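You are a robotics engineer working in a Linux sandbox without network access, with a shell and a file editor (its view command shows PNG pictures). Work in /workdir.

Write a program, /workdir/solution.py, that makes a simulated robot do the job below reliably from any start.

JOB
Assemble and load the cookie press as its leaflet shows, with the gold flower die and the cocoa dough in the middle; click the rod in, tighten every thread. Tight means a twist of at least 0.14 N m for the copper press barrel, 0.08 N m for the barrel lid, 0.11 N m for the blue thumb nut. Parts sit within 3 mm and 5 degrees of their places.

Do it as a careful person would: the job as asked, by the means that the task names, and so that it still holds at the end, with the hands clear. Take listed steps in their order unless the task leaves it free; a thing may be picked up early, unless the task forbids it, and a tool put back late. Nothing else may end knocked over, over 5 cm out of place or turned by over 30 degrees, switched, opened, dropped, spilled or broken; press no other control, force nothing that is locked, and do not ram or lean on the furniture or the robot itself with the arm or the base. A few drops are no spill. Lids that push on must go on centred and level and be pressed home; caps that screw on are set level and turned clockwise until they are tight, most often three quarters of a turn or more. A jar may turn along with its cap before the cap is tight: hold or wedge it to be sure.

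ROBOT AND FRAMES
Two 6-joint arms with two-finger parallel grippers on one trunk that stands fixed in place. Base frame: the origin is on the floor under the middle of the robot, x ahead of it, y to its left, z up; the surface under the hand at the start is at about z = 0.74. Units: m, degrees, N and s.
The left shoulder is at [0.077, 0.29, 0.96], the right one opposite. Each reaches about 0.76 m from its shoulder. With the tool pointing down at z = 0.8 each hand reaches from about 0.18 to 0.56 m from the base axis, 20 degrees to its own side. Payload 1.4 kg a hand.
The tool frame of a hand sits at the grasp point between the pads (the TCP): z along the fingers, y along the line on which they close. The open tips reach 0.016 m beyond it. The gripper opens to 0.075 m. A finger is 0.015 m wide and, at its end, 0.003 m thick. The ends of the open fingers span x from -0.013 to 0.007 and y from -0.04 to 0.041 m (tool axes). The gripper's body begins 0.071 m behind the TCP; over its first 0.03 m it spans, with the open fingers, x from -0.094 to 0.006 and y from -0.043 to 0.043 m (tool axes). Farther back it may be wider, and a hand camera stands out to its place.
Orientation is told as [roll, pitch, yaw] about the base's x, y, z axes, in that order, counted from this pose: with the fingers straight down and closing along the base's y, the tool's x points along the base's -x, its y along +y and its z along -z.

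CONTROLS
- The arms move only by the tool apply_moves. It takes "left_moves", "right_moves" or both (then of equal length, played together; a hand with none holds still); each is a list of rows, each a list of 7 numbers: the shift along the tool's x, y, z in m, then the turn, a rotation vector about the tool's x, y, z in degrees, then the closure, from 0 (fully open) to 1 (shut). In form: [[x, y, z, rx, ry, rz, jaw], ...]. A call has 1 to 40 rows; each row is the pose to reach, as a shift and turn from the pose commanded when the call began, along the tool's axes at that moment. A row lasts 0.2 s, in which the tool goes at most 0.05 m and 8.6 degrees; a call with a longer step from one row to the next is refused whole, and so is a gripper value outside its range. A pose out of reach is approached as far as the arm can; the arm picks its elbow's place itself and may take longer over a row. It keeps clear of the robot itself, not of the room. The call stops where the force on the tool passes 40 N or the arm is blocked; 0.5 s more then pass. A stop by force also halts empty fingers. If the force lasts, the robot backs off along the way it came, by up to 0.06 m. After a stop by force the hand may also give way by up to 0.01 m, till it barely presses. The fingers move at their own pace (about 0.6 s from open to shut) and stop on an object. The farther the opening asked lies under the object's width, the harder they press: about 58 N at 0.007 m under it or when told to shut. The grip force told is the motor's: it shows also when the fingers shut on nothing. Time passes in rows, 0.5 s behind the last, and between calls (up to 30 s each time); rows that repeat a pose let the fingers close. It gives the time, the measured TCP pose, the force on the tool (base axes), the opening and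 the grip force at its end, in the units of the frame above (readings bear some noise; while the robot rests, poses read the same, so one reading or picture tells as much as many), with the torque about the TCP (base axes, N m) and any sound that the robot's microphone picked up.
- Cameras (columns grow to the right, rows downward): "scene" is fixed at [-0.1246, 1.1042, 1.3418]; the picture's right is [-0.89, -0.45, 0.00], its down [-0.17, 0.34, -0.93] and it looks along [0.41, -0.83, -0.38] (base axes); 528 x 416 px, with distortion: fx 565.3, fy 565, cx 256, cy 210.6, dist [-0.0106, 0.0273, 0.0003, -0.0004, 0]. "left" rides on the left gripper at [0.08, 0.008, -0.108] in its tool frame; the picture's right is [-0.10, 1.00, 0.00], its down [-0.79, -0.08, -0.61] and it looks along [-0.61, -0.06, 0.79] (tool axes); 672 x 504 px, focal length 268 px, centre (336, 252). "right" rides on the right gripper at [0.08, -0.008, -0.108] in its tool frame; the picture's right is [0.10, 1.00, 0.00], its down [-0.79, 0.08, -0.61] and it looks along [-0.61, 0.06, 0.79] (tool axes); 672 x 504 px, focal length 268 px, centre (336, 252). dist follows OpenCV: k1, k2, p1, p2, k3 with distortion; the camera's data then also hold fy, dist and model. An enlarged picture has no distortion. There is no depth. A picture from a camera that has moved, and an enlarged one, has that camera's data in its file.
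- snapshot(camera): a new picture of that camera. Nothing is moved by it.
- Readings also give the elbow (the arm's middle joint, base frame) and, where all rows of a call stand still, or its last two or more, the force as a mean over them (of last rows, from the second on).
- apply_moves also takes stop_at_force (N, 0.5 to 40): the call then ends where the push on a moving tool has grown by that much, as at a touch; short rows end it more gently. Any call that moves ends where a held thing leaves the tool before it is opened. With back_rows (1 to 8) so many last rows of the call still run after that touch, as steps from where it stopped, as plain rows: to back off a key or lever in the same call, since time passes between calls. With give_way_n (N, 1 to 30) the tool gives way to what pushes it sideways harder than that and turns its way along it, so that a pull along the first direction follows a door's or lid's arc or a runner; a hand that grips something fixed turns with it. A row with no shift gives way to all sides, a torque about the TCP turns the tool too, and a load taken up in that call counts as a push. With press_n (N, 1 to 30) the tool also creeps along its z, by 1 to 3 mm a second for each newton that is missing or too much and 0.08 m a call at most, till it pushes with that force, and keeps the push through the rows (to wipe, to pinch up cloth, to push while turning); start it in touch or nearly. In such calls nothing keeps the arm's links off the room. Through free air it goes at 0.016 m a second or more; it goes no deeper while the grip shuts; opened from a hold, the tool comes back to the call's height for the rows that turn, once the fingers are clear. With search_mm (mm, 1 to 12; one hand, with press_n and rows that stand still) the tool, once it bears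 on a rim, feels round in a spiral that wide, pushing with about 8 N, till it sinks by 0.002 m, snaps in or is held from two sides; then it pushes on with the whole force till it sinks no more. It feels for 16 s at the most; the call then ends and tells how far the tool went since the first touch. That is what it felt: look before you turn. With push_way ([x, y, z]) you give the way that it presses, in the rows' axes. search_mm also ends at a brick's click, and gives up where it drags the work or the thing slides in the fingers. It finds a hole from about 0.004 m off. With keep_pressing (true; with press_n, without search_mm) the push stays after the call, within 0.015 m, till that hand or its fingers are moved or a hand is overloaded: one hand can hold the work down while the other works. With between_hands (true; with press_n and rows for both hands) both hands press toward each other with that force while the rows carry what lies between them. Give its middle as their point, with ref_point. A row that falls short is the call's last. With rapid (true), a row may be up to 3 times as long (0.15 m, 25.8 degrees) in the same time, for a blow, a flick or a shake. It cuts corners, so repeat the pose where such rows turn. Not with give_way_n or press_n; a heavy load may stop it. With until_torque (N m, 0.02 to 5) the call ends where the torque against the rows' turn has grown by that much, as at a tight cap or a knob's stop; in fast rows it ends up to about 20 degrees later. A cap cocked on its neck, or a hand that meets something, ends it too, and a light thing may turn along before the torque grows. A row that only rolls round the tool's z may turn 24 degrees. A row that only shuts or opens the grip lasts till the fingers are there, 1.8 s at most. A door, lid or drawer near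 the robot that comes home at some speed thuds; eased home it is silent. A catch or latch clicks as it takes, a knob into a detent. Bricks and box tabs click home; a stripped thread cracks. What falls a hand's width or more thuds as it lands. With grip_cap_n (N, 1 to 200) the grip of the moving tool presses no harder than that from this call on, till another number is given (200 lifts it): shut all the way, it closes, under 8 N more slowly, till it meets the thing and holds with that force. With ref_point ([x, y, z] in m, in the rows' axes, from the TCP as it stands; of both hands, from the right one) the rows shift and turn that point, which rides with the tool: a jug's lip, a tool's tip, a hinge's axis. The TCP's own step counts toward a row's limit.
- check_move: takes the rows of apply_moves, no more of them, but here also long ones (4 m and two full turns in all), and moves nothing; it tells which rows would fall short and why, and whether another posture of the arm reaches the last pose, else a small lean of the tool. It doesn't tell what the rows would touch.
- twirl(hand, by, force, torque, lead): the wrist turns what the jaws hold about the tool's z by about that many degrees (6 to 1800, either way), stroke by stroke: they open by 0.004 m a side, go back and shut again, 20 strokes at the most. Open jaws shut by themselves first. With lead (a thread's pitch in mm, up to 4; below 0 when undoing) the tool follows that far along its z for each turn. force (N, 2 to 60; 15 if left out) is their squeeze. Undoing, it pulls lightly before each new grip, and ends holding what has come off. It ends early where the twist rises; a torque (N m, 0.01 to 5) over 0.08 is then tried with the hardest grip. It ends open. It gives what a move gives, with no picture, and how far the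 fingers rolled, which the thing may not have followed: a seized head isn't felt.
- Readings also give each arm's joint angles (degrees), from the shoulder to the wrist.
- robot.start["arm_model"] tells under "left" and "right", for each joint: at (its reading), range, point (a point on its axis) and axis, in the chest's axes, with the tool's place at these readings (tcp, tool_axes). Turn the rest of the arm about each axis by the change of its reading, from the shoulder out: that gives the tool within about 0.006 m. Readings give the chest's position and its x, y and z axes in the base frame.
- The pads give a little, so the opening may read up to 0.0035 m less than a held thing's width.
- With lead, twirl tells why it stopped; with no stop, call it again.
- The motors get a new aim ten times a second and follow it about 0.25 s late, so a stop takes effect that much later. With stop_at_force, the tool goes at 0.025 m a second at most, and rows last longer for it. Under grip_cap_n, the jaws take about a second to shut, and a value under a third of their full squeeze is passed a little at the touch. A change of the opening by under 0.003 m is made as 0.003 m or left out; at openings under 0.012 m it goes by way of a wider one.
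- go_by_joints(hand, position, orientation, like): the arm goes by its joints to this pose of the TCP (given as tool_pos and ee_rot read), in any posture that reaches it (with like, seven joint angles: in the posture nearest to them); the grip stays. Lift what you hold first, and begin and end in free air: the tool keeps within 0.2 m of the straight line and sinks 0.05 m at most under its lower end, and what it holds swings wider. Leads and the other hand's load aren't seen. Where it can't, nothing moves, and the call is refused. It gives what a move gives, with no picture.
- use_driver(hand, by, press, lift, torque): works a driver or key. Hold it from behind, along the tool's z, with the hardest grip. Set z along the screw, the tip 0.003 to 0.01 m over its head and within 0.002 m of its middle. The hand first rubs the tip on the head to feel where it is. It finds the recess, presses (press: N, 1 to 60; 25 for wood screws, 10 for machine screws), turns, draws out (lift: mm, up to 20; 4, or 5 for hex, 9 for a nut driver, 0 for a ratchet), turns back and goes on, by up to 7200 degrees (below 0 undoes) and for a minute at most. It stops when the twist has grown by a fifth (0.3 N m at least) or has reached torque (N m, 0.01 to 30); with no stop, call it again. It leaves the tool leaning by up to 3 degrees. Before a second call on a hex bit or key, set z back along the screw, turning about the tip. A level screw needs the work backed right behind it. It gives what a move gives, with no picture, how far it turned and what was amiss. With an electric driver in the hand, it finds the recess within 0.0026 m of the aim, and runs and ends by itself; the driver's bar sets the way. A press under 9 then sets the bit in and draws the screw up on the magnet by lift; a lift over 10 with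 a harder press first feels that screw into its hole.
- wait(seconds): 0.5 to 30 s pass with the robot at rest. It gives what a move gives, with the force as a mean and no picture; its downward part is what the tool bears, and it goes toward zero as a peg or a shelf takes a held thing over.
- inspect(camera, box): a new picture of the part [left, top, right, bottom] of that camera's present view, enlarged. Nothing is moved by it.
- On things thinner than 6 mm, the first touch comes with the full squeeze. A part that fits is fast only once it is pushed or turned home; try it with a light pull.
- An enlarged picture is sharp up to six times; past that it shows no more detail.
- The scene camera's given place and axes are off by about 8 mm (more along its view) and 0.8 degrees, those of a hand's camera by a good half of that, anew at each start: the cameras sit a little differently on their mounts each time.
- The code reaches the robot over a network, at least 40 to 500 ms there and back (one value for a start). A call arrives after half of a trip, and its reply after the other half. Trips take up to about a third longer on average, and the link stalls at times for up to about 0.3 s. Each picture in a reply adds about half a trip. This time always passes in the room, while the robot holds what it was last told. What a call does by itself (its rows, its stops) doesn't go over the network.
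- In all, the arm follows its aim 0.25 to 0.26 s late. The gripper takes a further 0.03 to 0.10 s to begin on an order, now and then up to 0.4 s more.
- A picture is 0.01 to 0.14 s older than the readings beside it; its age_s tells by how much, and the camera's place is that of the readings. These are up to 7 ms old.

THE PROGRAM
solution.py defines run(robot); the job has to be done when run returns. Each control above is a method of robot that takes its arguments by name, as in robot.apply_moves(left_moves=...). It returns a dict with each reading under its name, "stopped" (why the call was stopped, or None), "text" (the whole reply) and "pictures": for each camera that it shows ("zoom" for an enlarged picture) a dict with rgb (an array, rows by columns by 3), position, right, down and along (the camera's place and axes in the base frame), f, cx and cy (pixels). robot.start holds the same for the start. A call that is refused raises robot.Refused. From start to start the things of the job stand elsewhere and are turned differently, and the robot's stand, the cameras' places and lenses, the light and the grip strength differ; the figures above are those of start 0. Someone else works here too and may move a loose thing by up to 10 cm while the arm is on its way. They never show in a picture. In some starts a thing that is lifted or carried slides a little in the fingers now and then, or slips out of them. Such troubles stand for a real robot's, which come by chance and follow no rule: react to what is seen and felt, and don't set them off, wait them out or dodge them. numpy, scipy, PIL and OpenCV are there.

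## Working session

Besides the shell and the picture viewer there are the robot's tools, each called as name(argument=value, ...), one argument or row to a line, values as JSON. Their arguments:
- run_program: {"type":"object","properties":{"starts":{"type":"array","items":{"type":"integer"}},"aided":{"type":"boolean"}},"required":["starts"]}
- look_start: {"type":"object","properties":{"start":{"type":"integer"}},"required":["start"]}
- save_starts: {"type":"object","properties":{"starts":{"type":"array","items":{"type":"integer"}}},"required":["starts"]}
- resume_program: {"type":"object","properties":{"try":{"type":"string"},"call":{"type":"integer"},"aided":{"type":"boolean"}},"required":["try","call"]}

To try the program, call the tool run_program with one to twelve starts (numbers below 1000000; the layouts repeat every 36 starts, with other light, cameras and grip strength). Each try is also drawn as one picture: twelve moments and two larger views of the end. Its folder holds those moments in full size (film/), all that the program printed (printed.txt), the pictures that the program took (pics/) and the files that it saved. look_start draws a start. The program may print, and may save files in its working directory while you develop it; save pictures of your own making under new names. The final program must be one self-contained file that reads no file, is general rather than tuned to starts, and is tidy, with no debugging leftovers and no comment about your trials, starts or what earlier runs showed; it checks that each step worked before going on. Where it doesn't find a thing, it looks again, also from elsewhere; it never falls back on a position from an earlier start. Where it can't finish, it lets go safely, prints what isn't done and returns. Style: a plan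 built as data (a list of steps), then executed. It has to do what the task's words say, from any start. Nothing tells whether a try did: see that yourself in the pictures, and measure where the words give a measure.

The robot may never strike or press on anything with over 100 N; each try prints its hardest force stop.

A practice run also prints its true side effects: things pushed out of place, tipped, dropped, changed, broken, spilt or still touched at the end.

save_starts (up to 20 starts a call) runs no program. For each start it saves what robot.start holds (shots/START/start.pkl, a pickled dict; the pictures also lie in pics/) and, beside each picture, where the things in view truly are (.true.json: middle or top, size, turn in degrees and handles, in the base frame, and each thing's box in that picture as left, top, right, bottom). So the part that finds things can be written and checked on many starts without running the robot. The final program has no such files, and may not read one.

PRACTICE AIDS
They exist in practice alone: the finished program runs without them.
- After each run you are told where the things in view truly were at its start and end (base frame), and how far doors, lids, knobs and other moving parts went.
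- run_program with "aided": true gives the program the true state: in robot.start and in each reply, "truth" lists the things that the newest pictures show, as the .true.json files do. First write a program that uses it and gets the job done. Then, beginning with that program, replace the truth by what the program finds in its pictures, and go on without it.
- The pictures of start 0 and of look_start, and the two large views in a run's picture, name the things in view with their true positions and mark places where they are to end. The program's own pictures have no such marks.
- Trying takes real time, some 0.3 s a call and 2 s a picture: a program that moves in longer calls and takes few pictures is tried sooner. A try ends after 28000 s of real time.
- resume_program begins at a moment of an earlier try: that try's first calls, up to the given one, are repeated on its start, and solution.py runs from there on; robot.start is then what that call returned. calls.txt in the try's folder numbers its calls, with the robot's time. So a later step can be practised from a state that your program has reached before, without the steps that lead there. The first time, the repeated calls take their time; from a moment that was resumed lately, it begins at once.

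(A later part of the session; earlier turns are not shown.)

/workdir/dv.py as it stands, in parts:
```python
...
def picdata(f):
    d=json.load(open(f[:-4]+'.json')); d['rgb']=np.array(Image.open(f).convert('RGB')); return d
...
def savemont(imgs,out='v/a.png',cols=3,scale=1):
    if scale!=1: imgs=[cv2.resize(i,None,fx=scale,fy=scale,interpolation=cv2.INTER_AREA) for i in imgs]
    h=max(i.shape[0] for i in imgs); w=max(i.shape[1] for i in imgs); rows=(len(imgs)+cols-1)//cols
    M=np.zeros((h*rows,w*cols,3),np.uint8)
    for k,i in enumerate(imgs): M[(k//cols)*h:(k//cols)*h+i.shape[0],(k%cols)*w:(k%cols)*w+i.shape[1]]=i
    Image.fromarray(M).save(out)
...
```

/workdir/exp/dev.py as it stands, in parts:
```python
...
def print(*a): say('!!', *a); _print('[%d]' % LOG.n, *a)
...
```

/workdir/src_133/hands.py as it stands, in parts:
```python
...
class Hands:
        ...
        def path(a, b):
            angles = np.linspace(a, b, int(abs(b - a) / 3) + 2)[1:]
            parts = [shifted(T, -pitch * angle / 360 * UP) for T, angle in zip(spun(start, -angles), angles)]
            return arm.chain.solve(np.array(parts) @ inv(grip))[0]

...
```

run_program(
  starts=[208,209,210,211,212,213,214,215,216,217,218,219],
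)

```text
start 208: the program ran to its end; ended at 1322 s after 906 calls; force stops 0; side effects: none; picture: runs/133_start208/film.png
truly, at the start (base frame, m): cookie press foot middle [0.546, 0.08, 0.756], turned -102.0 degrees; flower die middle [0.382, 0.327, 0.763], turned -92.0 degrees; honey dough round middle [0.37, -0.102, 0.759], turned -88.0 degrees; cocoa dough round middle [0.308, -0.069, 0.759], turned -88.0 degrees; honey dough round middle [0.31, -0.139, 0.759], turned -88.0 degrees; press piston middle [0.308, 0.401, 0.753], turned -97.0 degrees; press handle middle [0.386, 0.175, 0.746], turned 30.0 degrees; copper press barrel middle [0.545, 0.215, 0.765], turned -6.0 degrees; piston rod middle [0.465, -0.078, 0.795], turned -103.0 degrees; barrel lid middle [0.426, 0.069, 0.751], turned -49.0 degrees; blue thumb nut middle [0.277, 0.131, 0.748], turned 93.0 degrees; dough plate middle [0.329, -0.103, 0.746], turned -88.0 degrees; star die middle [0.302, 0.33, 0.763], turned -92.0 degrees; die holder middle [0.382, 0.327, 0.75], turned -92.0 degrees; rod holder middle [0.465, -0.078, 0.756], turned -103.0 degrees; ribbon die middle [0.462, 0.325, 0.763], turned -92.0 degrees
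truly, at the end (base frame, m): cookie press foot middle [0.333, 0.237, 0.756], turned -2.0 degrees; flower die middle [0.332, 0.237, 0.76], turned -124.0 degrees; press piston middle [0.334, 0.237, 0.861], turned 171.0 degrees; press handle middle [0.334, 0.237, 0.938], turned -18.0 degrees; copper press barrel middle [0.333, 0.237, 0.82], turned -114.0 degrees; piston rod middle [0.334, 0.237, 0.906], turned -108.0 degrees; barrel lid middle [0.333, 0.237, 0.876], turned -25.0 degrees; blue thumb nut middle [0.334, 0.237, 0.952], turned 95.0 degrees; star die middle [0.302, 0.33, 0.763], turned -92.0 degrees; die holder middle [0.382, 0.327, 0.75], turned -92.0 degrees; ribbon die middle [0.462, 0.325, 0.763], turned -92.0 degrees; sugar flower middle [0.495, 0.645, 0.762], turned 0.0 degrees; pick holder middle [0.495, 0.645, 0.752], turned -90.0 degrees; dough plate middle [0.329, -0.103, 0.746], turned -88.0 degrees; sugar bee middle [0.495, 0.69, 0.764], turned 0.0 degrees; rod holder middle [0.463, -0.076, 0.756], turned -103.0 degrees
insert barrel: the barrel is not where it was
The cookie press is assembled and loaded.

start 209: the program ran to its end; ended at 1146 s after 880 calls; force stops 0; side effects: none; picture: runs/133_start209/film.png
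truly, at the start (base frame, m): cookie press foot middle [0.433, 0.13, 0.756], turned -5.0 degrees; flower die middle [0.362, 0.341, 0.763], turned -105.0 degrees; honey dough round middle [0.35, -0.067, 0.759], turned -90.0 degrees; cocoa dough round middle [0.288, -0.032, 0.759], turned -90.0 degrees; honey dough round middle [0.288, -0.103, 0.759], turned -90.0 degrees; press piston middle [0.233, 0.238, 0.753], turned 47.0 degrees; press handle middle [0.55, 0.157, 0.746], turned 56.0 degrees; copper press barrel middle [0.566, 0.258, 0.765], turned 16.0 degrees; piston rod middle [0.49, -0.057, 0.795], turned -119.0 degrees; barrel lid middle [0.331, 0.211, 0.751], turned -20.0 degrees; blue thumb nut middle [0.504, -0.128, 0.748], turned -2.0 degrees; dough plate middle [0.309, -0.067, 0.746], turned -90.0 degrees; star die middle [0.285, 0.361, 0.763], turned -105.0 degrees; die holder middle [0.362, 0.341, 0.75], turned -105.0 degrees; ribbon die middle [0.439, 0.32, 0.763], turned -105.0 degrees; rod holder middle [0.49, -0.057, 0.756], turned -119.0 degrees
truly, at the end (base frame, m): cookie press foot middle [0.365, 0.253, 0.756], turned -38.0 degrees; flower die middle [0.366, 0.253, 0.76], turned -137.0 degrees; press piston middle [0.366, 0.253, 0.861], turned 36.0 degrees; press handle middle [0.366, 0.253, 0.937], turned -24.0 degrees; copper press barrel middle [0.365, 0.253, 0.82], turned 78.0 degrees; piston rod middle [0.366, 0.253, 0.906], turned -116.0 degrees; barrel lid middle [0.365, 0.253, 0.876], turned -11.0 degrees; blue thumb nut middle [0.366, 0.253, 0.952], turned 108.0 degrees; star die middle [0.285, 0.361, 0.763], turned -105.0 degrees; die holder middle [0.362, 0.341, 0.75], turned -105.0 degrees; ribbon die middle [0.439,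 0.32, 0.763], turned -105.0 degrees; sugar bee middle [0.495, 0.51, 0.764], turned 0.0 degrees; sugar flower middle [0.495, 0.555, 0.762], turned 0.0 degrees; sugar bee middle [0.495, 0.6, 0.764], turned 0.0 degrees; sugar flower middle [0.495, 0.645, 0.762], turned 0.0 degrees; pick holder middle [0.495, 0.645, 0.752], turned -90.0 degrees
The cookie press is assembled and loaded.

start 210: the program ran to its end; ended at 1295 s after 960 calls; force stops 0; side effects: none; picture: runs/133_start210/film.png
truly, at the start (base frame, m): cookie press foot middle [0.299, 0.13, 0.756], turned 86.0 degrees; flower die middle [0.444, 0.365, 0.763], turned -90.0 degrees; honey dough round middle [0.348, -0.082, 0.759], turned -99.0 degrees; cocoa dough round middle [0.292, -0.038, 0.759], turned -99.0 degrees; honey dough round middle [0.282, -0.108, 0.759], turned -99.0 degrees; press piston middle [0.413, 0.101, 0.753], turned -124.0 degrees; press handle middle [0.47, -0.103, 0.746], turned -173.0 degrees; copper press barrel middle [0.55, 0.248, 0.765], turned 58.0 degrees; piston rod middle [0.491, 0.054, 0.795], turned -76.0 degrees; barrel lid middle [0.268, 0.242, 0.751], turned -119.0 degrees; blue thumb nut middle [0.389, 0.18, 0.748], turned 28.0 degrees; dough plate middle [0.307, -0.076, 0.746], turned -99.0 degrees; star die middle [0.364, 0.365, 0.763], turned -90.0 degrees; rod holder middle [0.491, 0.054, 0.756], turned -76.0 degrees; die holder middle [0.444, 0.365, 0.75], turned -90.0 degrees; ribbon die middle [0.524, 0.365, 0.763], turned -90.0 degrees
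truly, at the end (base frame, m): cookie press foot middle [0.36, 0.283, 0.756], turned 54.0 degrees; flower die middle [0.359, 0.283, 0.76], turned -121.0 degrees; cocoa dough round middle [0.359, 0.283, 0.804], turned -35.0 degrees; press piston middle [0.36, 0.282, 0.861], turned -110.0 degrees; press handle middle [0.36, 0.282, 0.937], turned -62.0 degrees; copper press barrel middle [0.36, 0.283, 0.82], turned 83.0 degrees; piston rod middle [0.36, 0.282, 0.906], turned 29.0 degrees; barrel lid middle [0.36, 0.283, 0.876], turned -52.0 degrees; blue thumb nut middle [0.36, 0.282, 0.952], turned -35.0 degrees; star die middle [0.364, 0.365, 0.763], turned -90.0 degrees; die holder middle [0.444, 0.365, 0.75], turned -90.0 degrees; ribbon die middle [0.524, 0.365, 0.763], turned -90.0 degrees; pick holder middle [0.495, 0.645, 0.752], turned -90.0 degrees; dough plate middle [0.307, -0.076, 0.746], turned -99.0 degrees
insert piston: the piston is not where it was
screw nut: the rod slips in the fingers
The cookie press is assembled and loaded.

start 211: the program ran to its end; ended at 1206 s after 893 calls; force stops 0; side effects: none; picture: runs/133_start211/film.png
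truly, at the start (base frame, m): cookie press foot middle [0.496, 0.261, 0.756], turned -103.0 degrees; flower die middle [0.467, 0.426, 0.763], turned -100.0 degrees; honey dough round middle [0.471, 0.008, 0.759], turned -92.0 degrees; cocoa dough round middle [0.41, 0.045, 0.759], turned -92.0 degrees; honey dough round middle [0.408, -0.026, 0.759], turned -92.0 degrees; press piston middle [0.652, 0.382, 0.753], turned -20.0 degrees; press handle middle [0.623, -0.002, 0.746], turned 15.0 degrees; copper press barrel middle [0.637, 0.283, 0.765], turned 16.0 degrees; piston rod middle [0.645, 0.111, 0.795], turned -111.0 degrees; barrel lid middle [0.33, 0.291, 0.751], turned 41.0 degrees; blue thumb nut middle [0.421, 0.145, 0.748], turned 102.0 degrees; dough plate middle [0.43, 0.009, 0.746], turned -92.0 degrees; star die middle [0.388, 0.439, 0.763], turned -100.0 degrees; die holder middle [0.467, 0.426, 0.75], turned -100.0 degrees; ribbon die middle [0.546, 0.413, 0.763], turned -100.0 degrees; rod holder middle [0.645, 0.111, 0.756], turned -111.0 degrees
truly, at the end (base frame, m): cookie press foot middle [0.368, 0.204, 0.756], turned -118.0 degrees; flower die middle [0.368, 0.203, 0.76], turned -138.0 degrees; honey dough round middle [0.369, 0.204, 0.775], turned 170.0 degrees; press piston middle [0.369, 0.203, 0.861], turned -54.0 degrees; press handle middle [0.369, 0.204, 0.937], turned -36.0 degrees; copper press barrel middle [0.368, 0.204, 0.82], turned -98.0 degrees; piston rod middle [0.369, 0.203, 0.906], turned -126.0 degrees; barrel lid middle [0.368, 0.204, 0.876], turned -12.0 degrees; blue thumb nut middle [0.369, 0.203, 0.952], turned 70.0 degrees; star die middle [0.388, 0.439, 0.763], turned -100.0 degrees; die holder middle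 [0.467, 0.426, 0.75], turned -100.0 degrees; ribbon die middle [0.546, 0.413, 0.763], turned -100.0 degrees
The cookie press is assembled and loaded.

start 212: the program ran to its end; ended at 1276 s after 873 calls; force stops 0; side effects: none; picture: runs/133_start212/film.png
truly, at the start (base frame, m): cookie press foot middle [0.475, 0.19, 0.756], turned -22.0 degrees; flower die middle [0.396, 0.397, 0.763], turned -95.0 degrees; honey dough round middle [0.454, -0.029, 0.759], turned -96.0 degrees; cocoa dough round middle [0.397, 0.013, 0.759], turned -96.0 degrees; honey dough round middle [0.389, -0.057, 0.759], turned -96.0 degrees; press piston middle [0.295, 0.107, 0.753], turned -165.0 degrees; press handle middle [0.589, 0.132, 0.746], turned 25.0 degrees; copper press barrel middle [0.536, 0.303, 0.765], turned -6.0 degrees; piston rod middle [0.555, 0.032, 0.795], turned -73.0 degrees; barrel lid middle [0.366, 0.126, 0.751], turned -178.0 degrees; blue thumb nut middle [0.337, 0.257, 0.748], turned -166.0 degrees; star die middle [0.316, 0.403, 0.763], turned -95.0 degrees; die holder middle [0.396, 0.397, 0.75], turned -95.0 degrees; ribbon die middle [0.476, 0.39, 0.763], turned -95.0 degrees; dough plate middle [0.413, -0.024, 0.746], turned -96.0 degrees; rod holder middle [0.555, 0.032, 0.756], turned -73.0 degrees
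truly, at the end (base frame, m): cookie press foot middle [0.364, 0.293, 0.756], turned -9.0 degrees; flower die middle [0.363, 0.293, 0.76], turned -105.0 degrees; honey dough round middle [0.366, 0.292, 0.833], turned -59.0 degrees; press piston middle [0.365, 0.292, 0.861], turned -134.0 degrees; press handle middle [0.365, 0.293, 0.937], turned -65.0 degrees; copper press barrel middle [0.364, 0.293, 0.82], turned -89.0 degrees; piston rod middle [0.365, 0.292, 0.906], turned -65.0 degrees; barrel lid middle [0.364, 0.293, 0.876], turned -166.0 degrees; blue thumb nut middle [0.365, 0.292, 0.952], turned 175.0 degrees; star die middle [0.316, 0.403, 0.763], turned -95.0 degrees; die holder middle [0.396, 0.397, 0.75], turned -95.0 degrees; ribbon die middle [0.476, 0.39, 0.763], turned -95.0 degrees; sugar bee middle [0.545, 0.56, 0.764], turned 0.0 degrees; sugar flower middle [0.545, 0.605, 0.762], turned 0.0 degrees; sugar bee middle [0.545, 0.65, 0.764], turned 0.0 degrees; sugar flower middle [0.545, 0.695, 0.762], turned 0.0 degrees
The cookie press is assembled and loaded.

start 213: the program ran to its end; ended at 1356 s after 1073 calls; force stops 0; side effects: none; picture: runs/133_start213/film.png
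truly, at the start (base frame, m): cookie press foot middle [0.351, 0.092, 0.756], turned 58.0 degrees; flower die middle [0.446, 0.294, 0.763], turned -99.0 degrees; honey dough round middle [0.375, -0.093, 0.759], turned -104.0 degrees; cocoa dough round middle [0.324, -0.044, 0.759], turned -104.0 degrees; honey dough round middle [0.307, -0.113, 0.759], turned -104.0 degrees; press piston middle [0.403, 0.413, 0.753], turned 157.0 degrees; press handle middle [0.54, -0.118, 0.746], turned -63.0 degrees; copper press barrel middle [0.494, 0.134, 0.765], turned 76.0 degrees; piston rod middle [0.483, 0.014, 0.795], turned -88.0 degrees; barrel lid middle [0.267, 0.204, 0.751], turned -120.0 degrees; blue thumb nut middle [0.276, 0.333, 0.748], turned -126.0 degrees; dough plate middle [0.335, -0.083, 0.746], turned -104.0 degrees; star die middle [0.367, 0.307, 0.763], turned -99.0 degrees; rod holder middle [0.483, 0.014, 0.756], turned -88.0 degrees; die holder middle [0.446, 0.294, 0.75], turned -99.0 degrees; ribbon die middle [0.524, 0.281, 0.763], turned -99.0 degrees
truly, at the end (base frame, m): cookie press foot middle [0.372, 0.219, 0.756], turned 26.0 degrees; flower die middle [0.373, 0.219, 0.76], turned -119.0 degrees; press piston middle [0.372, 0.219, 0.861], turned 99.0 degrees; press handle middle [0.372, 0.219, 0.937], turned 165.0 degrees; copper press barrel middle [0.372, 0.219, 0.82], turned 58.0 degrees; piston rod middle [0.372, 0.219, 0.906], turned 166.0 degrees; barrel lid middle [0.372, 0.219, 0.876], turned -122.0 degrees; blue thumb nut middle [0.372, 0.219, 0.952], turned 130.0 degrees; star die middle [0.367, 0.307, 0.763], turned -99.0 degrees; die holder middle [0.446, 0.294, 0.75], turned -99.0 degrees; sugar bee middle [0.495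, 0.51, 0.764], turned 0.0 degrees; sugar flower middle [0.495, 0.555, 0.762], turned 0.0 degrees; ribbon die middle [0.524, 0.281, 0.763], turned -99.0 degrees; sugar bee middle [0.495, 0.6, 0.764], turned 0.0 degrees; sugar flower middle [0.495, 0.645, 0.762], turned 0.0 degrees; pick holder middle [0.495, 0.645, 0.752], turned -90.0 degrees
insert honey: the left arm was stopped: stopped in row 5 (left hand): the held thing left the tool; the commanded pose is now the measured one
insert honey: the honey is not where it was
The cookie press is assembled and loaded.

start 214: the program ran to its end; ended at 1266 s after 987 calls; force stops 0; side effects: none; picture: runs/133_start214/film.png
truly, at the start (base frame, m): cookie press foot middle [0.527, 0.115, 0.756], turned -171.0 degrees; flower die middle [0.507, 0.366, 0.763], turned -95.0 degrees; honey dough round middle [0.517, -0.075, 0.759], turned -88.0 degrees; cocoa dough round middle [0.455, -0.041, 0.759], turned -88.0 degrees; honey dough round middle [0.457, -0.112, 0.759], turned -88.0 degrees; press piston middle [0.37, 0.228, 0.753], turned 0.0 degrees; press handle middle [0.56, -0.198, 0.746], turned -177.0 degrees; copper press barrel middle [0.677, 0.143, 0.765], turned 27.0 degrees; piston rod middle [0.667, -0.017, 0.795], turned -61.0 degrees; barrel lid middle [0.652, 0.258, 0.751], turned 142.0 degrees; blue thumb nut middle [0.504, 0.281, 0.748], turned -85.0 degrees; star die middle [0.427, 0.373, 0.763], turned -95.0 degrees; dough plate middle [0.476, -0.076, 0.746], turned -88.0 degrees; die holder middle [0.507, 0.366, 0.75], turned -95.0 degrees; ribbon die middle [0.587, 0.359, 0.763], turned -95.0 degrees; sugar bee middle [0.645, 0.51, 0.764], turned 0.0 degrees
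truly, at the end (base frame, m): cookie press foot middle [0.396, 0.239, 0.756], turned -156.0 degrees; flower die middle [0.396, 0.239, 0.76], turned -74.0 degrees; honey dough round middle [0.394, 0.239, 0.833], turned -36.0 degrees; cocoa dough round middle [0.396, 0.24, 0.804], turned -61.0 degrees; honey dough round middle [0.396, 0.237, 0.775], turned -69.0 degrees; press piston middle [0.396, 0.238, 0.861], turned -3.0 degrees; press handle middle [0.396, 0.238, 0.937], turned 133.0 degrees; copper press barrel middle [0.396, 0.239, 0.82], turned 67.0 degrees; piston rod middle [0.396, 0.238, 0.906], turned -47.0 degrees; barrel lid middle [0.396, 0.239, 0.876], turned 134.0 degrees; blue thumb nut middle [0.396, 0.238, 0.952], turned -97.0 degrees; star die middle [0.427, 0.373, 0.763], turned -95.0 degrees; die holder middle [0.507, 0.366, 0.75], turned -95.0 degrees; ribbon die middle [0.587, 0.359, 0.763], turned -95.0 degrees; dough plate middle [0.476, -0.076, 0.746], turned -88.0 degrees; sugar bee middle [0.645, 0.51, 0.764], turned 0.0 degrees
The cookie press is assembled and loaded.

start 215: the program ran to its end; ended at 1222 s after 927 calls; force stops 0; side effects: none; picture: runs/133_start215/film.png
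truly, at the start (base frame, m): cookie press foot middle [0.543, 0.049, 0.756], turned -77.0 degrees; flower die middle [0.356, 0.296, 0.763], turned -113.0 degrees; honey dough round middle [0.347, -0.078, 0.759], turned -82.0 degrees; cocoa dough round middle [0.281, -0.051, 0.759], turned -82.0 degrees; honey dough round middle [0.291, -0.122, 0.759], turned -82.0 degrees; press piston middle [0.556, 0.286, 0.753], turned -101.0 degrees; press handle middle [0.428, -0.093, 0.746], turned 90.0 degrees; copper press barrel middle [0.552, 0.199, 0.765], turned -172.0 degrees; piston rod middle [0.407, 0.08, 0.795], turned -88.0 degrees; barrel lid middle [0.291, 0.171, 0.751], turned 85.0 degrees; blue thumb nut middle [0.296, 0.102, 0.748], turned -89.0 degrees; dough plate middle [0.306, -0.084, 0.746], turned -82.0 degrees; star die middle [0.282, 0.327, 0.763], turned -113.0 degrees; rod holder middle [0.407, 0.08, 0.756], turned -88.0 degrees; die holder middle [0.356, 0.296, 0.75], turned -113.0 degrees; sugar bee middle [0.495, 0.51, 0.764], turned 0.0 degrees
truly, at the end (base frame, m): cookie press foot middle [0.325, 0.213, 0.756], turned -2.0 degrees; flower die middle [0.325, 0.212, 0.76], turned -137.0 degrees; cocoa dough round middle [0.324, 0.213, 0.804], turned -55.0 degrees; press piston middle [0.326, 0.213, 0.861], turned 117.0 degrees; press handle middle [0.326, 0.213, 0.937], turned 169.0 degrees; copper press barrel middle [0.325, 0.213, 0.82], turned 65.0 degrees; piston rod middle [0.326, 0.213, 0.906], turned -99.0 degrees; barrel lid middle [0.325, 0.213, 0.876], turned 97.0 degrees; blue thumb nut middle [0.326, 0.213, 0.952], turned -82.0 degrees; star die middle [0.282, 0.327, 0.763], turned -113.0 degrees; die holder middle [0.356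, 0.296, 0.75], turned -113.0 degrees; ribbon die middle [0.43, 0.265, 0.763], turned -113.0 degrees; sugar bee middle [0.495, 0.6, 0.764], turned 0.0 degrees; dough plate middle [0.306, -0.084, 0.746], turned -82.0 degrees; sugar flower middle [0.495, 0.645, 0.762], turned 0.0 degrees; pick holder middle [0.495, 0.645, 0.752], turned -90.0 degrees
The cookie press is assembled and loaded.

start 216: the program ran to its end; ended at 1461 s after 837 calls; force stops 0; side effects: none; picture: runs/133_start216/film.png
truly, at the start (base frame, m): cookie press foot middle [0.433, 0.132, 0.756], turned 97.0 degrees; flower die middle [0.393, 0.33, 0.763], turned -88.0 degrees; honey dough round middle [0.402, -0.089, 0.759], turned -92.0 degrees; cocoa dough round middle [0.342, -0.051, 0.759], turned -92.0 degrees; honey dough round middle [0.34, -0.122, 0.759], turned -92.0 degrees; press piston middle [0.25, 0.153, 0.753], turned 9.0 degrees; press handle middle [0.322, 0.085, 0.746], turned 58.0 degrees; copper press barrel middle [0.524, 0.199, 0.765], turned -90.0 degrees; piston rod middle [0.506, -0.034, 0.795], turned -83.0 degrees; barrel lid middle [0.543, 0.08, 0.751], turned -148.0 degrees; blue thumb nut middle [0.255, 0.093, 0.748], turned -69.0 degrees; dough plate middle [0.362, -0.088, 0.746], turned -92.0 degrees; star die middle [0.313, 0.327, 0.763], turned -88.0 degrees; die holder middle [0.393, 0.33, 0.75], turned -88.0 degrees; ribbon die middle [0.473, 0.334, 0.763], turned -88.0 degrees; rod holder middle [0.506, -0.034, 0.756], turned -83.0 degrees
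truly, at the end (base frame, m): cookie press foot middle [0.364, 0.248, 0.756], turned 50.0 degrees; flower die middle [0.364, 0.247, 0.76], turned -126.0 degrees; press piston middle [0.364, 0.247, 0.861], turned 34.0 degrees; press handle middle [0.364, 0.247, 0.937], turned 106.0 degrees; copper press barrel middle [0.364, 0.248, 0.82], turned 78.0 degrees; piston rod middle [0.364, 0.247, 0.906], turned -74.0 degrees; barrel lid middle [0.364, 0.248, 0.876], turned -134.0 degrees; blue thumb nut middle [0.364, 0.247, 0.952], turned -46.0 degrees; star die middle [0.313, 0.327, 0.763], turned -88.0 degrees; die holder middle [0.393, 0.33, 0.75], turned -88.0 degrees; ribbon die middle [0.473, 0.334, 0.763], turned -88.0 degrees; sugar flower middle [0.495, 0.555, 0.762], turned 0.0 degrees; sugar flower middle [0.495, 0.645, 0.762], turned 0.0 degrees; pick holder middle [0.495, 0.645, 0.752], turned -90.0 degrees; dough plate middle [0.361, -0.088, 0.746], turned -92.0 degrees; honey-topped comb cake middle [0.58, 0.586, 0.756], turned -90.0 degrees
insert barrel: the barrel lies another way than was thought
The cookie press is assembled and loaded.

start 217: the program ran to its end; ended at 1272 s after 959 calls; force stops 0; side effects: none; picture: runs/133_start217/film.png
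truly, at the start (base frame, m): cookie press foot middle [0.667, 0.067, 0.756], turned 80.0 degrees; flower die middle [0.442, 0.259, 0.763], turned -92.0 degrees; honey dough round middle [0.484, -0.145, 0.759], turned -99.0 degrees; cocoa dough round middle [0.428, -0.1, 0.759], turned -99.0 degrees; honey dough round middle [0.417, -0.17, 0.759], turned -99.0 degrees; press piston middle [0.497, 0.131, 0.753], turned -121.0 degrees; press handle middle [0.467, 0.026, 0.746], turned -175.0 degrees; copper press barrel middle [0.646, 0.234, 0.765], turned -56.0 degrees; piston rod middle [0.595, -0.054, 0.795], turned -67.0 degrees; barrel lid middle [0.465, 0.346, 0.751], turned -107.0 degrees; blue thumb nut middle [0.43, 0.098, 0.748], turned -132.0 degrees; star die middle [0.362, 0.262, 0.763], turned -92.0 degrees; die holder middle [0.442, 0.259, 0.75], turned -92.0 degrees; sugar bee middle [0.595, 0.46, 0.764], turned 0.0 degrees; ribbon die middle [0.522, 0.256, 0.763], turned -92.0 degrees; sugar flower middle [0.595, 0.505, 0.762], turned 0.0 degrees
truly, at the end (base frame, m): cookie press foot middle [0.352, 0.171, 0.756], turned 66.0 degrees; flower die middle [0.351, 0.17, 0.76], turned -133.0 degrees; honey dough round middle [0.35, 0.172, 0.833], turned -30.0 degrees; cocoa dough round middle [0.351, 0.17, 0.804], turned -72.0 degrees; press piston middle [0.352, 0.171, 0.861], turned -103.0 degrees; press handle middle [0.353, 0.171, 0.937], turned 136.0 degrees; copper press barrel middle [0.352, 0.171, 0.82], turned 70.0 degrees; piston rod middle [0.352, 0.171, 0.906], turned -44.0 degrees; barrel lid middle [0.352, 0.171, 0.876], turned -124.0 degrees; blue thumb nut middle [0.352, 0.171, 0.952], turned -173.0 degrees; star die middle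 [0.362, 0.262, 0.763], turned -92.0 degrees; die holder middle [0.442, 0.259, 0.75], turned -92.0 degrees; ribbon die middle [0.522, 0.256, 0.763], turned -92.0 degrees; sugar bee middle [0.595, 0.46, 0.764], turned 0.0 degrees; dough plate middle [0.443, -0.138, 0.746], turned -99.0 degrees; sugar flower middle [0.595, 0.505, 0.762], turned 0.0 degrees
insert barrel: the barrel lies another way than was thought
The cookie press is assembled and loaded.

start 218: the program ran to its end; ended at 1231 s after 978 calls; force stops 0; side effects: none; picture: runs/133_start218/film.png
truly, at the start (base frame, m): cookie press foot middle [0.445, 0.074, 0.756], turned -89.0 degrees; flower die middle [0.484, 0.31, 0.763], turned -93.0 degrees; honey dough round middle [0.467, -0.103, 0.759], turned -87.0 degrees; cocoa dough round middle [0.403, -0.071, 0.759], turned -87.0 degrees; honey dough round middle [0.407, -0.142, 0.759], turned -87.0 degrees; press piston middle [0.693, 0.267, 0.753], turned 150.0 degrees; press handle middle [0.695, -0.088, 0.746], turned 159.0 degrees; copper press barrel middle [0.492, 0.422, 0.765], turned 141.0 degrees; piston rod middle [0.618, 0.035, 0.795], turned -93.0 degrees; barrel lid middle [0.579, 0.228, 0.751], turned -5.0 degrees; blue thumb nut middle [0.347, 0.026, 0.748], turned -75.0 degrees; star die middle [0.404, 0.314, 0.763], turned -93.0 degrees; dough plate middle [0.426, -0.106, 0.746], turned -87.0 degrees; die holder middle [0.484, 0.31, 0.75], turned -93.0 degrees; sugar bee middle [0.595, 0.51, 0.764], turned 0.0 degrees; ribbon die middle [0.564, 0.306, 0.763], turned -93.0 degrees
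truly, at the end (base frame, m): cookie press foot middle [0.366, 0.222, 0.756], turned -106.0 degrees; flower die middle [0.366, 0.222, 0.76], turned -131.0 degrees; honey dough round middle [0.365, 0.221, 0.833], turned -63.0 degrees; press piston middle [0.366, 0.223, 0.861], turned 108.0 degrees; press handle middle [0.367, 0.223, 0.937], turned 155.0 degrees; copper press barrel middle [0.366, 0.222, 0.82], turned -86.0 degrees; piston rod middle [0.366, 0.223, 0.906], turned -116.0 degrees; barrel lid middle [0.366, 0.222, 0.876], turned 21.0 degrees; blue thumb nut middle [0.366, 0.223, 0.952], turned -73.0 degrees; star die middle [0.404, 0.314, 0.763], turned -93.0 degrees; die holder middle [0.484, 0.31, 0.75], turned -93.0 degrees; ribbon die middle [0.564, 0.306, 0.763], turned -93.0 degrees; dough plate middle [0.426, -0.106, 0.746], turned -87.0 degrees; sugar flower middle [0.595, 0.555, 0.762], turned 0.0 degrees; sugar flower middle [0.595, 0.645, 0.762], turned 0.0 degrees
The cookie press is assembled and loaded.

start 219: the program ran to its end; ended at 1274 s after 665 calls; force stops 0; side effects: none; picture: runs/133_start219/film.png
truly, at the start (base frame, m): cookie press foot middle [0.469, 0.137, 0.756], turned 152.0 degrees; flower die middle [0.485, 0.322, 0.763], turned -90.0 degrees; honey dough round middle [0.497, -0.088, 0.759], turned -91.0 degrees; cocoa dough round middle [0.436, -0.051, 0.759], turned -91.0 degrees; honey dough round middle [0.435, -0.122, 0.759], turned -91.0 degrees; press piston middle [0.423, 0.422, 0.753], turned -57.0 degrees; press handle middle [0.675, 0.021, 0.746], turned 65.0 degrees; copper press barrel middle [0.598, 0.19, 0.765], turned -47.0 degrees; piston rod middle [0.588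, -0.04, 0.795], turned -88.0 degrees; barrel lid middle [0.37, 0.24, 0.751], turned 87.0 degrees; blue thumb nut middle [0.482, 0.036, 0.748], turned 32.0 degrees; dough plate middle [0.456, -0.087, 0.746], turned -91.0 degrees; star die middle [0.405, 0.322, 0.763], turned -90.0 degrees; die holder middle [0.485, 0.322, 0.75], turned -90.0 degrees; rod holder middle [0.588, -0.04, 0.756], turned -88.0 degrees; sugar bee middle [0.595, 0.51, 0.764], turned 0.0 degrees
truly, at the end (base frame, m): cookie press foot middle [0.362, 0.143, 0.756], turned 130.0 degrees; flower die middle [0.361, 0.143, 0.76], turned -125.0 degrees; honey dough round middle [0.361, 0.142, 0.833], turned -78.0 degrees; cocoa dough round middle [0.364, 0.143, 0.804], turned -78.0 degrees; press piston middle [0.362, 0.142, 0.861], turned -104.0 degrees; press handle middle [0.675, 0.021, 0.746], turned 65.0 degrees; copper press barrel middle [0.362, 0.143, 0.82], turned 59.0 degrees; piston rod middle [0.362, 0.142, 0.906], turned -62.0 degrees; barrel lid middle [0.362, 0.143, 0.876], turned 25.0 degrees; blue thumb nut middle [0.482, 0.036, 0.748], turned 32.0 degrees; star die middle [0.405, 0.322, 0.763], turned -90.0 degrees; die holder middle [0.485, 0.322, 0.75], turned -90.0 degrees; ribbon die middle [0.565, 0.322, 0.763], turned -90.0 degrees; dough plate middle [0.456, -0.087, 0.746], turned -91.0 degrees; pick holder middle [0.595, 0.645, 0.752], turned -90.0 degrees
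insert handle: the handle lies another way than was thought
insert handle: the handle lies another way than was thought
insert handle: the handle is not where a hand can get at it
insert handle: the handle lies elsewhere than was thought
insert handle: the handle is not where a hand can get at it
insert handle: the handle lies elsewhere than was thought
insert handle: the handle is not where a hand can get at it
insert handle: the handle lies elsewhere than was thought
insert handle: the handle is not where a hand can get at it
insert handle: the handle lies elsewhere than was thought
Stopped: the handle lies elsewhere than was thought. Not done: insert handle, insert nut, screw nut, leave press
```

```bash
cd /workdir && python3 - <<'E'
from dv import *
R='runs/133_start219/'
fs=sorted(glob.glob(R+'pics/*.png'),key=lambda f:int(os.path.basename(f).split('_')[0]))
print(' '.join(os.path.basename(f)[:-4] for f in fs[-62:]))
E
tail -135 runs/133_start219/calls.txt | awk '{printf "%s:%s:%s ", $1,$2,substr($4,1,4)}'; cat src/sight.py
```

```text
443_zoom 452_zoom 453_zoom 454_zoom 457_zoom 461_zoom 464_zoom 476_zoom 478_zoom 481_zoom 482_zoom 506_zoom 510_zoom 515_zoom 518_zoom 519_zoom 520_zoom 523_zoom 537_zoom 540_zoom 541_zoom 542_zoom 545_zoom 549_zoom 579_zoom 580_zoom 582_zoom 583_zoom 586_zoom 601_zoom 617_zoom 632_zoom 654_zoom 655_zoom 657_zoom 658_zoom 659_zoom 662_zoom 664_zoom 665_zoom 668_zoom 669_zoom 673_right 675_right 677_right 679_right 681_zoom 685_right 687_right 690_right 692_right 694_zoom 697_right 699_right 701_right 703_right 705_zoom 709_right 711_right 713_right 715_right 717_zoom
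531:952.1:insp 532:957.0:appl 533:957.5:insp 534:958.3:insp 535:960.9:appl 536:962.7:appl 537:963.2:insp 538:965.0:appl 539:966.2:appl 540:968.1:appl 541:969.4:appl 542:971.6:appl 543:973.6:appl 544:975.8:appl 545:978.0:appl 546:980.3:appl 547:982.5:appl 548:983.8:appl 549:985.0:appl 550:986.6:appl 551:990.6:appl 552:991.1:insp 553:992.6:appl 554:993.8:appl 555:995.8:appl 556:997.0:appl 557:999.3:appl 558:1001.5:appl 559:1003.5:appl 560:1005.7:appl 561:1007.9:appl 562:1010.2:appl 563:1011.5:appl 564:1012.7:appl 565:1014.3:appl 566:1017.9:appl 567:1018.4:insp 568:1020.0:appl 569:1021.2:appl 570:1022.4:appl 571:1024.4:appl 572:1025.8:appl 573:1028.0:appl 574:1030.2:appl 575:1032.5:appl 576:1034.7:appl 577:1036.9:appl 578:1038.1:appl 579:1039.3:appl 580:1041.0:appl 581:1043.6:appl 582:1044.1:insp 583:1045.7:appl 584:1047.0:appl 585:1048.2:appl 586:1050.2:appl 587:1051.4:appl 588:1052.6:appl 589:1053.8:appl 590:1055.0:appl 591:1056.2:appl 592:1057.4:appl 593:1058.6:appl 594:1059.9:appl 595:1061.4:appl 596:1062.6:appl 597:1064.2:wait 598:1065.3:appl 599:1066.6:appl 600:1068.2:appl 601:1070.3:appl 602:1074.9:appl 603:1075.4:insp 604:1076.2:insp 605:1081.9:appl 606:1082.4:insp 607:1083.2:insp 608:1084.1:insp 609:1090.2:appl 610:1097.0:appl 611:1097.5:insp 612:1100.6:appl 613:1101.2:insp 614:1102.0:insp 615:1105.0:appl 616:1109.6:appl 617:1110.2:insp 618:1111.0:insp 619:1114.2:appl 620:1121.7:appl 621:1122.2:snap 622:1125.6:appl 623:1126.1:snap 624:1134.7:appl 625:1135.2:snap 626:1143.7:appl 627:1144.2:snap 628:1150.6:appl 629:1151.1:insp 630:1153.0:appl 631:1155.8:appl 632:1160.4:appl 633:1160.8:snap 634:1164.4:appl 635:1164.9:snap 636:1173.6:appl 637:1174.0:snap 638:1182.5:appl 639:1183.0:snap 640:1189.5:appl 641:1189.9:insp 642:1191.9:appl 643:1198.0:appl 644:1198.6:snap 645:1202.0:appl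 646:1202.5:snap 647:1211.2:appl 648:1211.7:snap 649:1220.2:appl 650:1220.7:snap 651:1227.2:appl 652:1227.6:insp 653:1229.7:appl 654:1235.9:appl 655:1236.4:snap 656:1239.8:appl 657:1240.4:snap 658:1249.1:appl 659:1249.6:snap 660:1257.9:appl 661:1258.4:snap 662:1264.8:appl 663:1265.3:insp 664:1267.2:appl 665:1274.0:appl 

# --- Finding things by their colour -----------------------------------------------------------------------------------

CELL = 0.003
GRID = np.dstack(np.meshgrid(np.arange(0.12, 0.9, CELL), np.arange(-0.42, 0.68, CELL), indexing="ij"))


def over(value, limit, softness=0.06):
    return 0.5 + 0.5 * np.tanh((value - limit) / softness)


def from_above(picture, height):
    """The picture laid on a level plane: colours and weights.

    The colours are the logs of red/green, blue/green and brightness, with those of the table taken off."""
    if height not in picture.maps:
        points = np.dstack([GRID, np.full(GRID.shape[:2], TABLE + height)])
        seen = apply(inv(picture.T), points)
        pixels = picture.project(seen)
        shown = picture.shows(pixels) & (seen[..., 2] > 0.03) & ~picture.hides(pixels)
        far = np.linalg.norm(seen, axis=-1)
        weight = shown * ((picture.T[2, 3] - TABLE) / far) ** 3 * 0.3 / far
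        r, g, b = np.moveaxis(np.log(picture.sample(picture.smooth(), pixels) + 8), -1, 0)
        colour = np.dstack([r - g, b - g, (r + g + b) / 3])
        middle = shown & (np.abs(GRID - [0.43, 0.15]) < [0.17, 0.28]).all(-1)
        colour -= np.median(colour[middle], 0) if middle.sum() > 300 else np.nan
        picture.maps[height] = np.float16(np.nan_to_num(colour)), np.float16(weight * np.isfinite(colour[..., 0]))
    return picture.maps[height]


def colour_map(pictures, height, test):
    """How far each cell passes a colour test, over all the pictures, and how well it was seen."""
    passed = weight = np.float32(0)
    for picture in pictures:
        colour, own = map(np.float32, from_above(picture, height))
        passed, weight = passed + test(*np.moveaxis(colour, -1, 0)) * own, weight + own
    return passed / (weight + 1e-3), weight


def patches(pictures, look, count, near=None):
    """Level poses (best first) at which a patch of the look's colour and size stands out from what is round it."""
    share, _ = colour_map(pictures, look.height, look.colour)
    length, width = look.size
    half = int((length / 2 + 0.02) / CELL)
    offsets = np.dstack(np.mgrid[-half:half + 1, -half:half + 1]) * CELL
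    yaws = np.radians(np.arange(0, 180, 1 / length if length > width else 180))
    scores = []
    for yaw in yaws:
        along, across = np.moveaxis(np.abs(offsets @ rot(yaw * UP)[:2, :2]), -1, 0)
        out = np.hypot(np.maximum(along - (length - width) / 2, 0), across) - width / 2
        inside, rim = out < -0.001, (out > 0.004) & (out < 0.016)
        scores.append(cv2.filter2D(share, -1, (inside / inside.sum() - rim / rim.sum()).astype(np.float32)))
    best, way = np.max(scores, 0), np.argmax(scores, 0)
    if near is not None:
        best[np.linalg.norm(GRID - near[0][:2], axis=-1) > near[1]] = 0
    found = []
    while len(found) < count and best.max() > 0.15:
        at = np.unravel_index(best.argmax(), best.shape)
        found.append((pose([*GRID[at], TABLE], rot(yaws[way[at]] * UP)), best[at]))
        best[np.linalg.norm(GRID - GRID[at], axis=-1) < 0.4 * length + 0.01] = 0
    return found


class Look:
    """How a thing shows from above: a test of its colour, its size and the height it shows at (mm), the least merit
    with which a patch counts as this thing, the ways it may lie, and those in which it lies only after a fall."""

    def __init__(self, colour, size, height, least, lies=(np.eye(4),), fallen=()):
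        self.colour, self.least, self.lies, self.fallen = colour, least, lies, fallen
        self.size, self.height = np.array(size) / 1000, height / 1000


def blue(r, b, light):
    return over(b - r, 0.45)


def wooden(r, b, light):
    return over(r - b, 0.35) * over(-r, -0.36)


def bare(r, b, light):
    return over(-abs(r - b), -0.07, 0.02) * over(light, -0.7)


def lying(radius, length, slope):
    """The two ways in which a round thing lies along x, with its own x down."""
    flat = pose([0, 0, radius], rot([0, math.radians(90 - slope), 0])) @ pose([0, 0, -length / 2])
    return flat, pose(axes=rot(math.pi * UP)) @ flat


TOPPLED = spun(np.eye(4), range(0, 360, 24)) @ lying(0.0195, 0.0294, 0)[0]
LOOKS = {
    "foot": Look(blue, (80, 80), 12, 0.57),
    "lid": Look(blue, (56, 56), 12, 0.57),
    "nut": Look(blue, (27, 27), 12, 0.65),
    "die holder": Look(lambda r, b, light: over(r - b, 0.12) / 2 + over(r - b, 0.35) / 2, (248, 60), 12, 0.64),
    "die": Look(lambda r, b, light: over(-b - r, 0.3), (47, 47), 25, 0.6),
    "plate": Look(lambda r, b, light: np.clip(0.4 + 2.5 * light + 2 * np.clip(r - b, -0.2, 0.2), -0.5, 1),
                  (164, 164), 10, 0.7),
    "cocoa": Look(lambda r, b, light: over(r, 0.19) * over(-light, 0.22, 0.1), (39, 39), 25, 0.78, fallen=TOPPLED),
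    "honey": Look(lambda r, b, light: over(-b, 0.22) * over(light, -0.15, 0.1), (39, 39), 25, 0.7, fallen=TOPPLED),
    "barrel": Look(lambda r, b, light: over(r, 0.33) * over(-b, 0.22), (118, 50), 25, 0.6, lying(0.0252, 0.112, 1.5)),
    "rod holder": Look(wooden, (62, 62), 25, 0.8, spun(np.eye(4), range(0, 90, 10))),
    "handle": Look(lambda r, b, light: over(r, 0.17) * over(-light, 0.05, 0.1), (88, 20), 12, 0.74),
    "piston": Look(lambda r, b, light: np.clip(0.5 + 1.5 * light, -1, 1.5) * over(-abs(r - b), -0.2),
                   (41, 41), 12, 0.62),
}
```

```bash
cd /workdir && python3 - <<'E'
from dv import *
R='runs/133_start219/pics/'
fs=['662_zoom','664_zoom','665_zoom','668_zoom','669_zoom','673_right','675_right','677_right','679_right','681_zoom','694_zoom','705_zoom']
savemont([picdata(R+f+'.png')['rgb'] for f in fs],cols=4,scale=0.7)
for f in fs: 
    d=picdata(R+f+'.png'); print(f,np.array(d['position'])*1000,np.array(d['along']),round(d['f']))
E
```

```text
662_zoom [532.9 -54.4 809. ] [ 0.92  0.38 -0.12] 1405
664_zoom [538.  -50.3 780.1] [ 0.92  0.38 -0.12] 1550
665_zoom [538.  -50.3 780.1] [ 0.92  0.38 -0.12] 1362
668_zoom [ 575.2 -102.7  820.7] [ 0.63  0.77 -0.14] 1450
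669_zoom [ 574.9 -102.2  820.4] [ 0.62  0.77 -0.14] 1070
673_right [ 320.3    3.7 1006.6] [ 0.61 -0.16 -0.78] 268
675_right [ 283.4 -132.5 1156.3] [ 0.6   0.12 -0.79] 268
677_right [ 498.9 -234.8  981.4] [-0.29  0.73 -0.62] 268
679_right [ 266.   -31.2 1151.7] [ 0.54  0.25 -0.8 ] 268
681_zoom [532.2 -49.3 811.6] [ 0.92  0.38 -0.11] 1362
694_zoom [532.6 -48.3 810.8] [ 0.92  0.38 -0.1 ] 1362
705_zoom [531.2 -49.6 807.3] [ 0.92  0.38 -0.12] 1405
```

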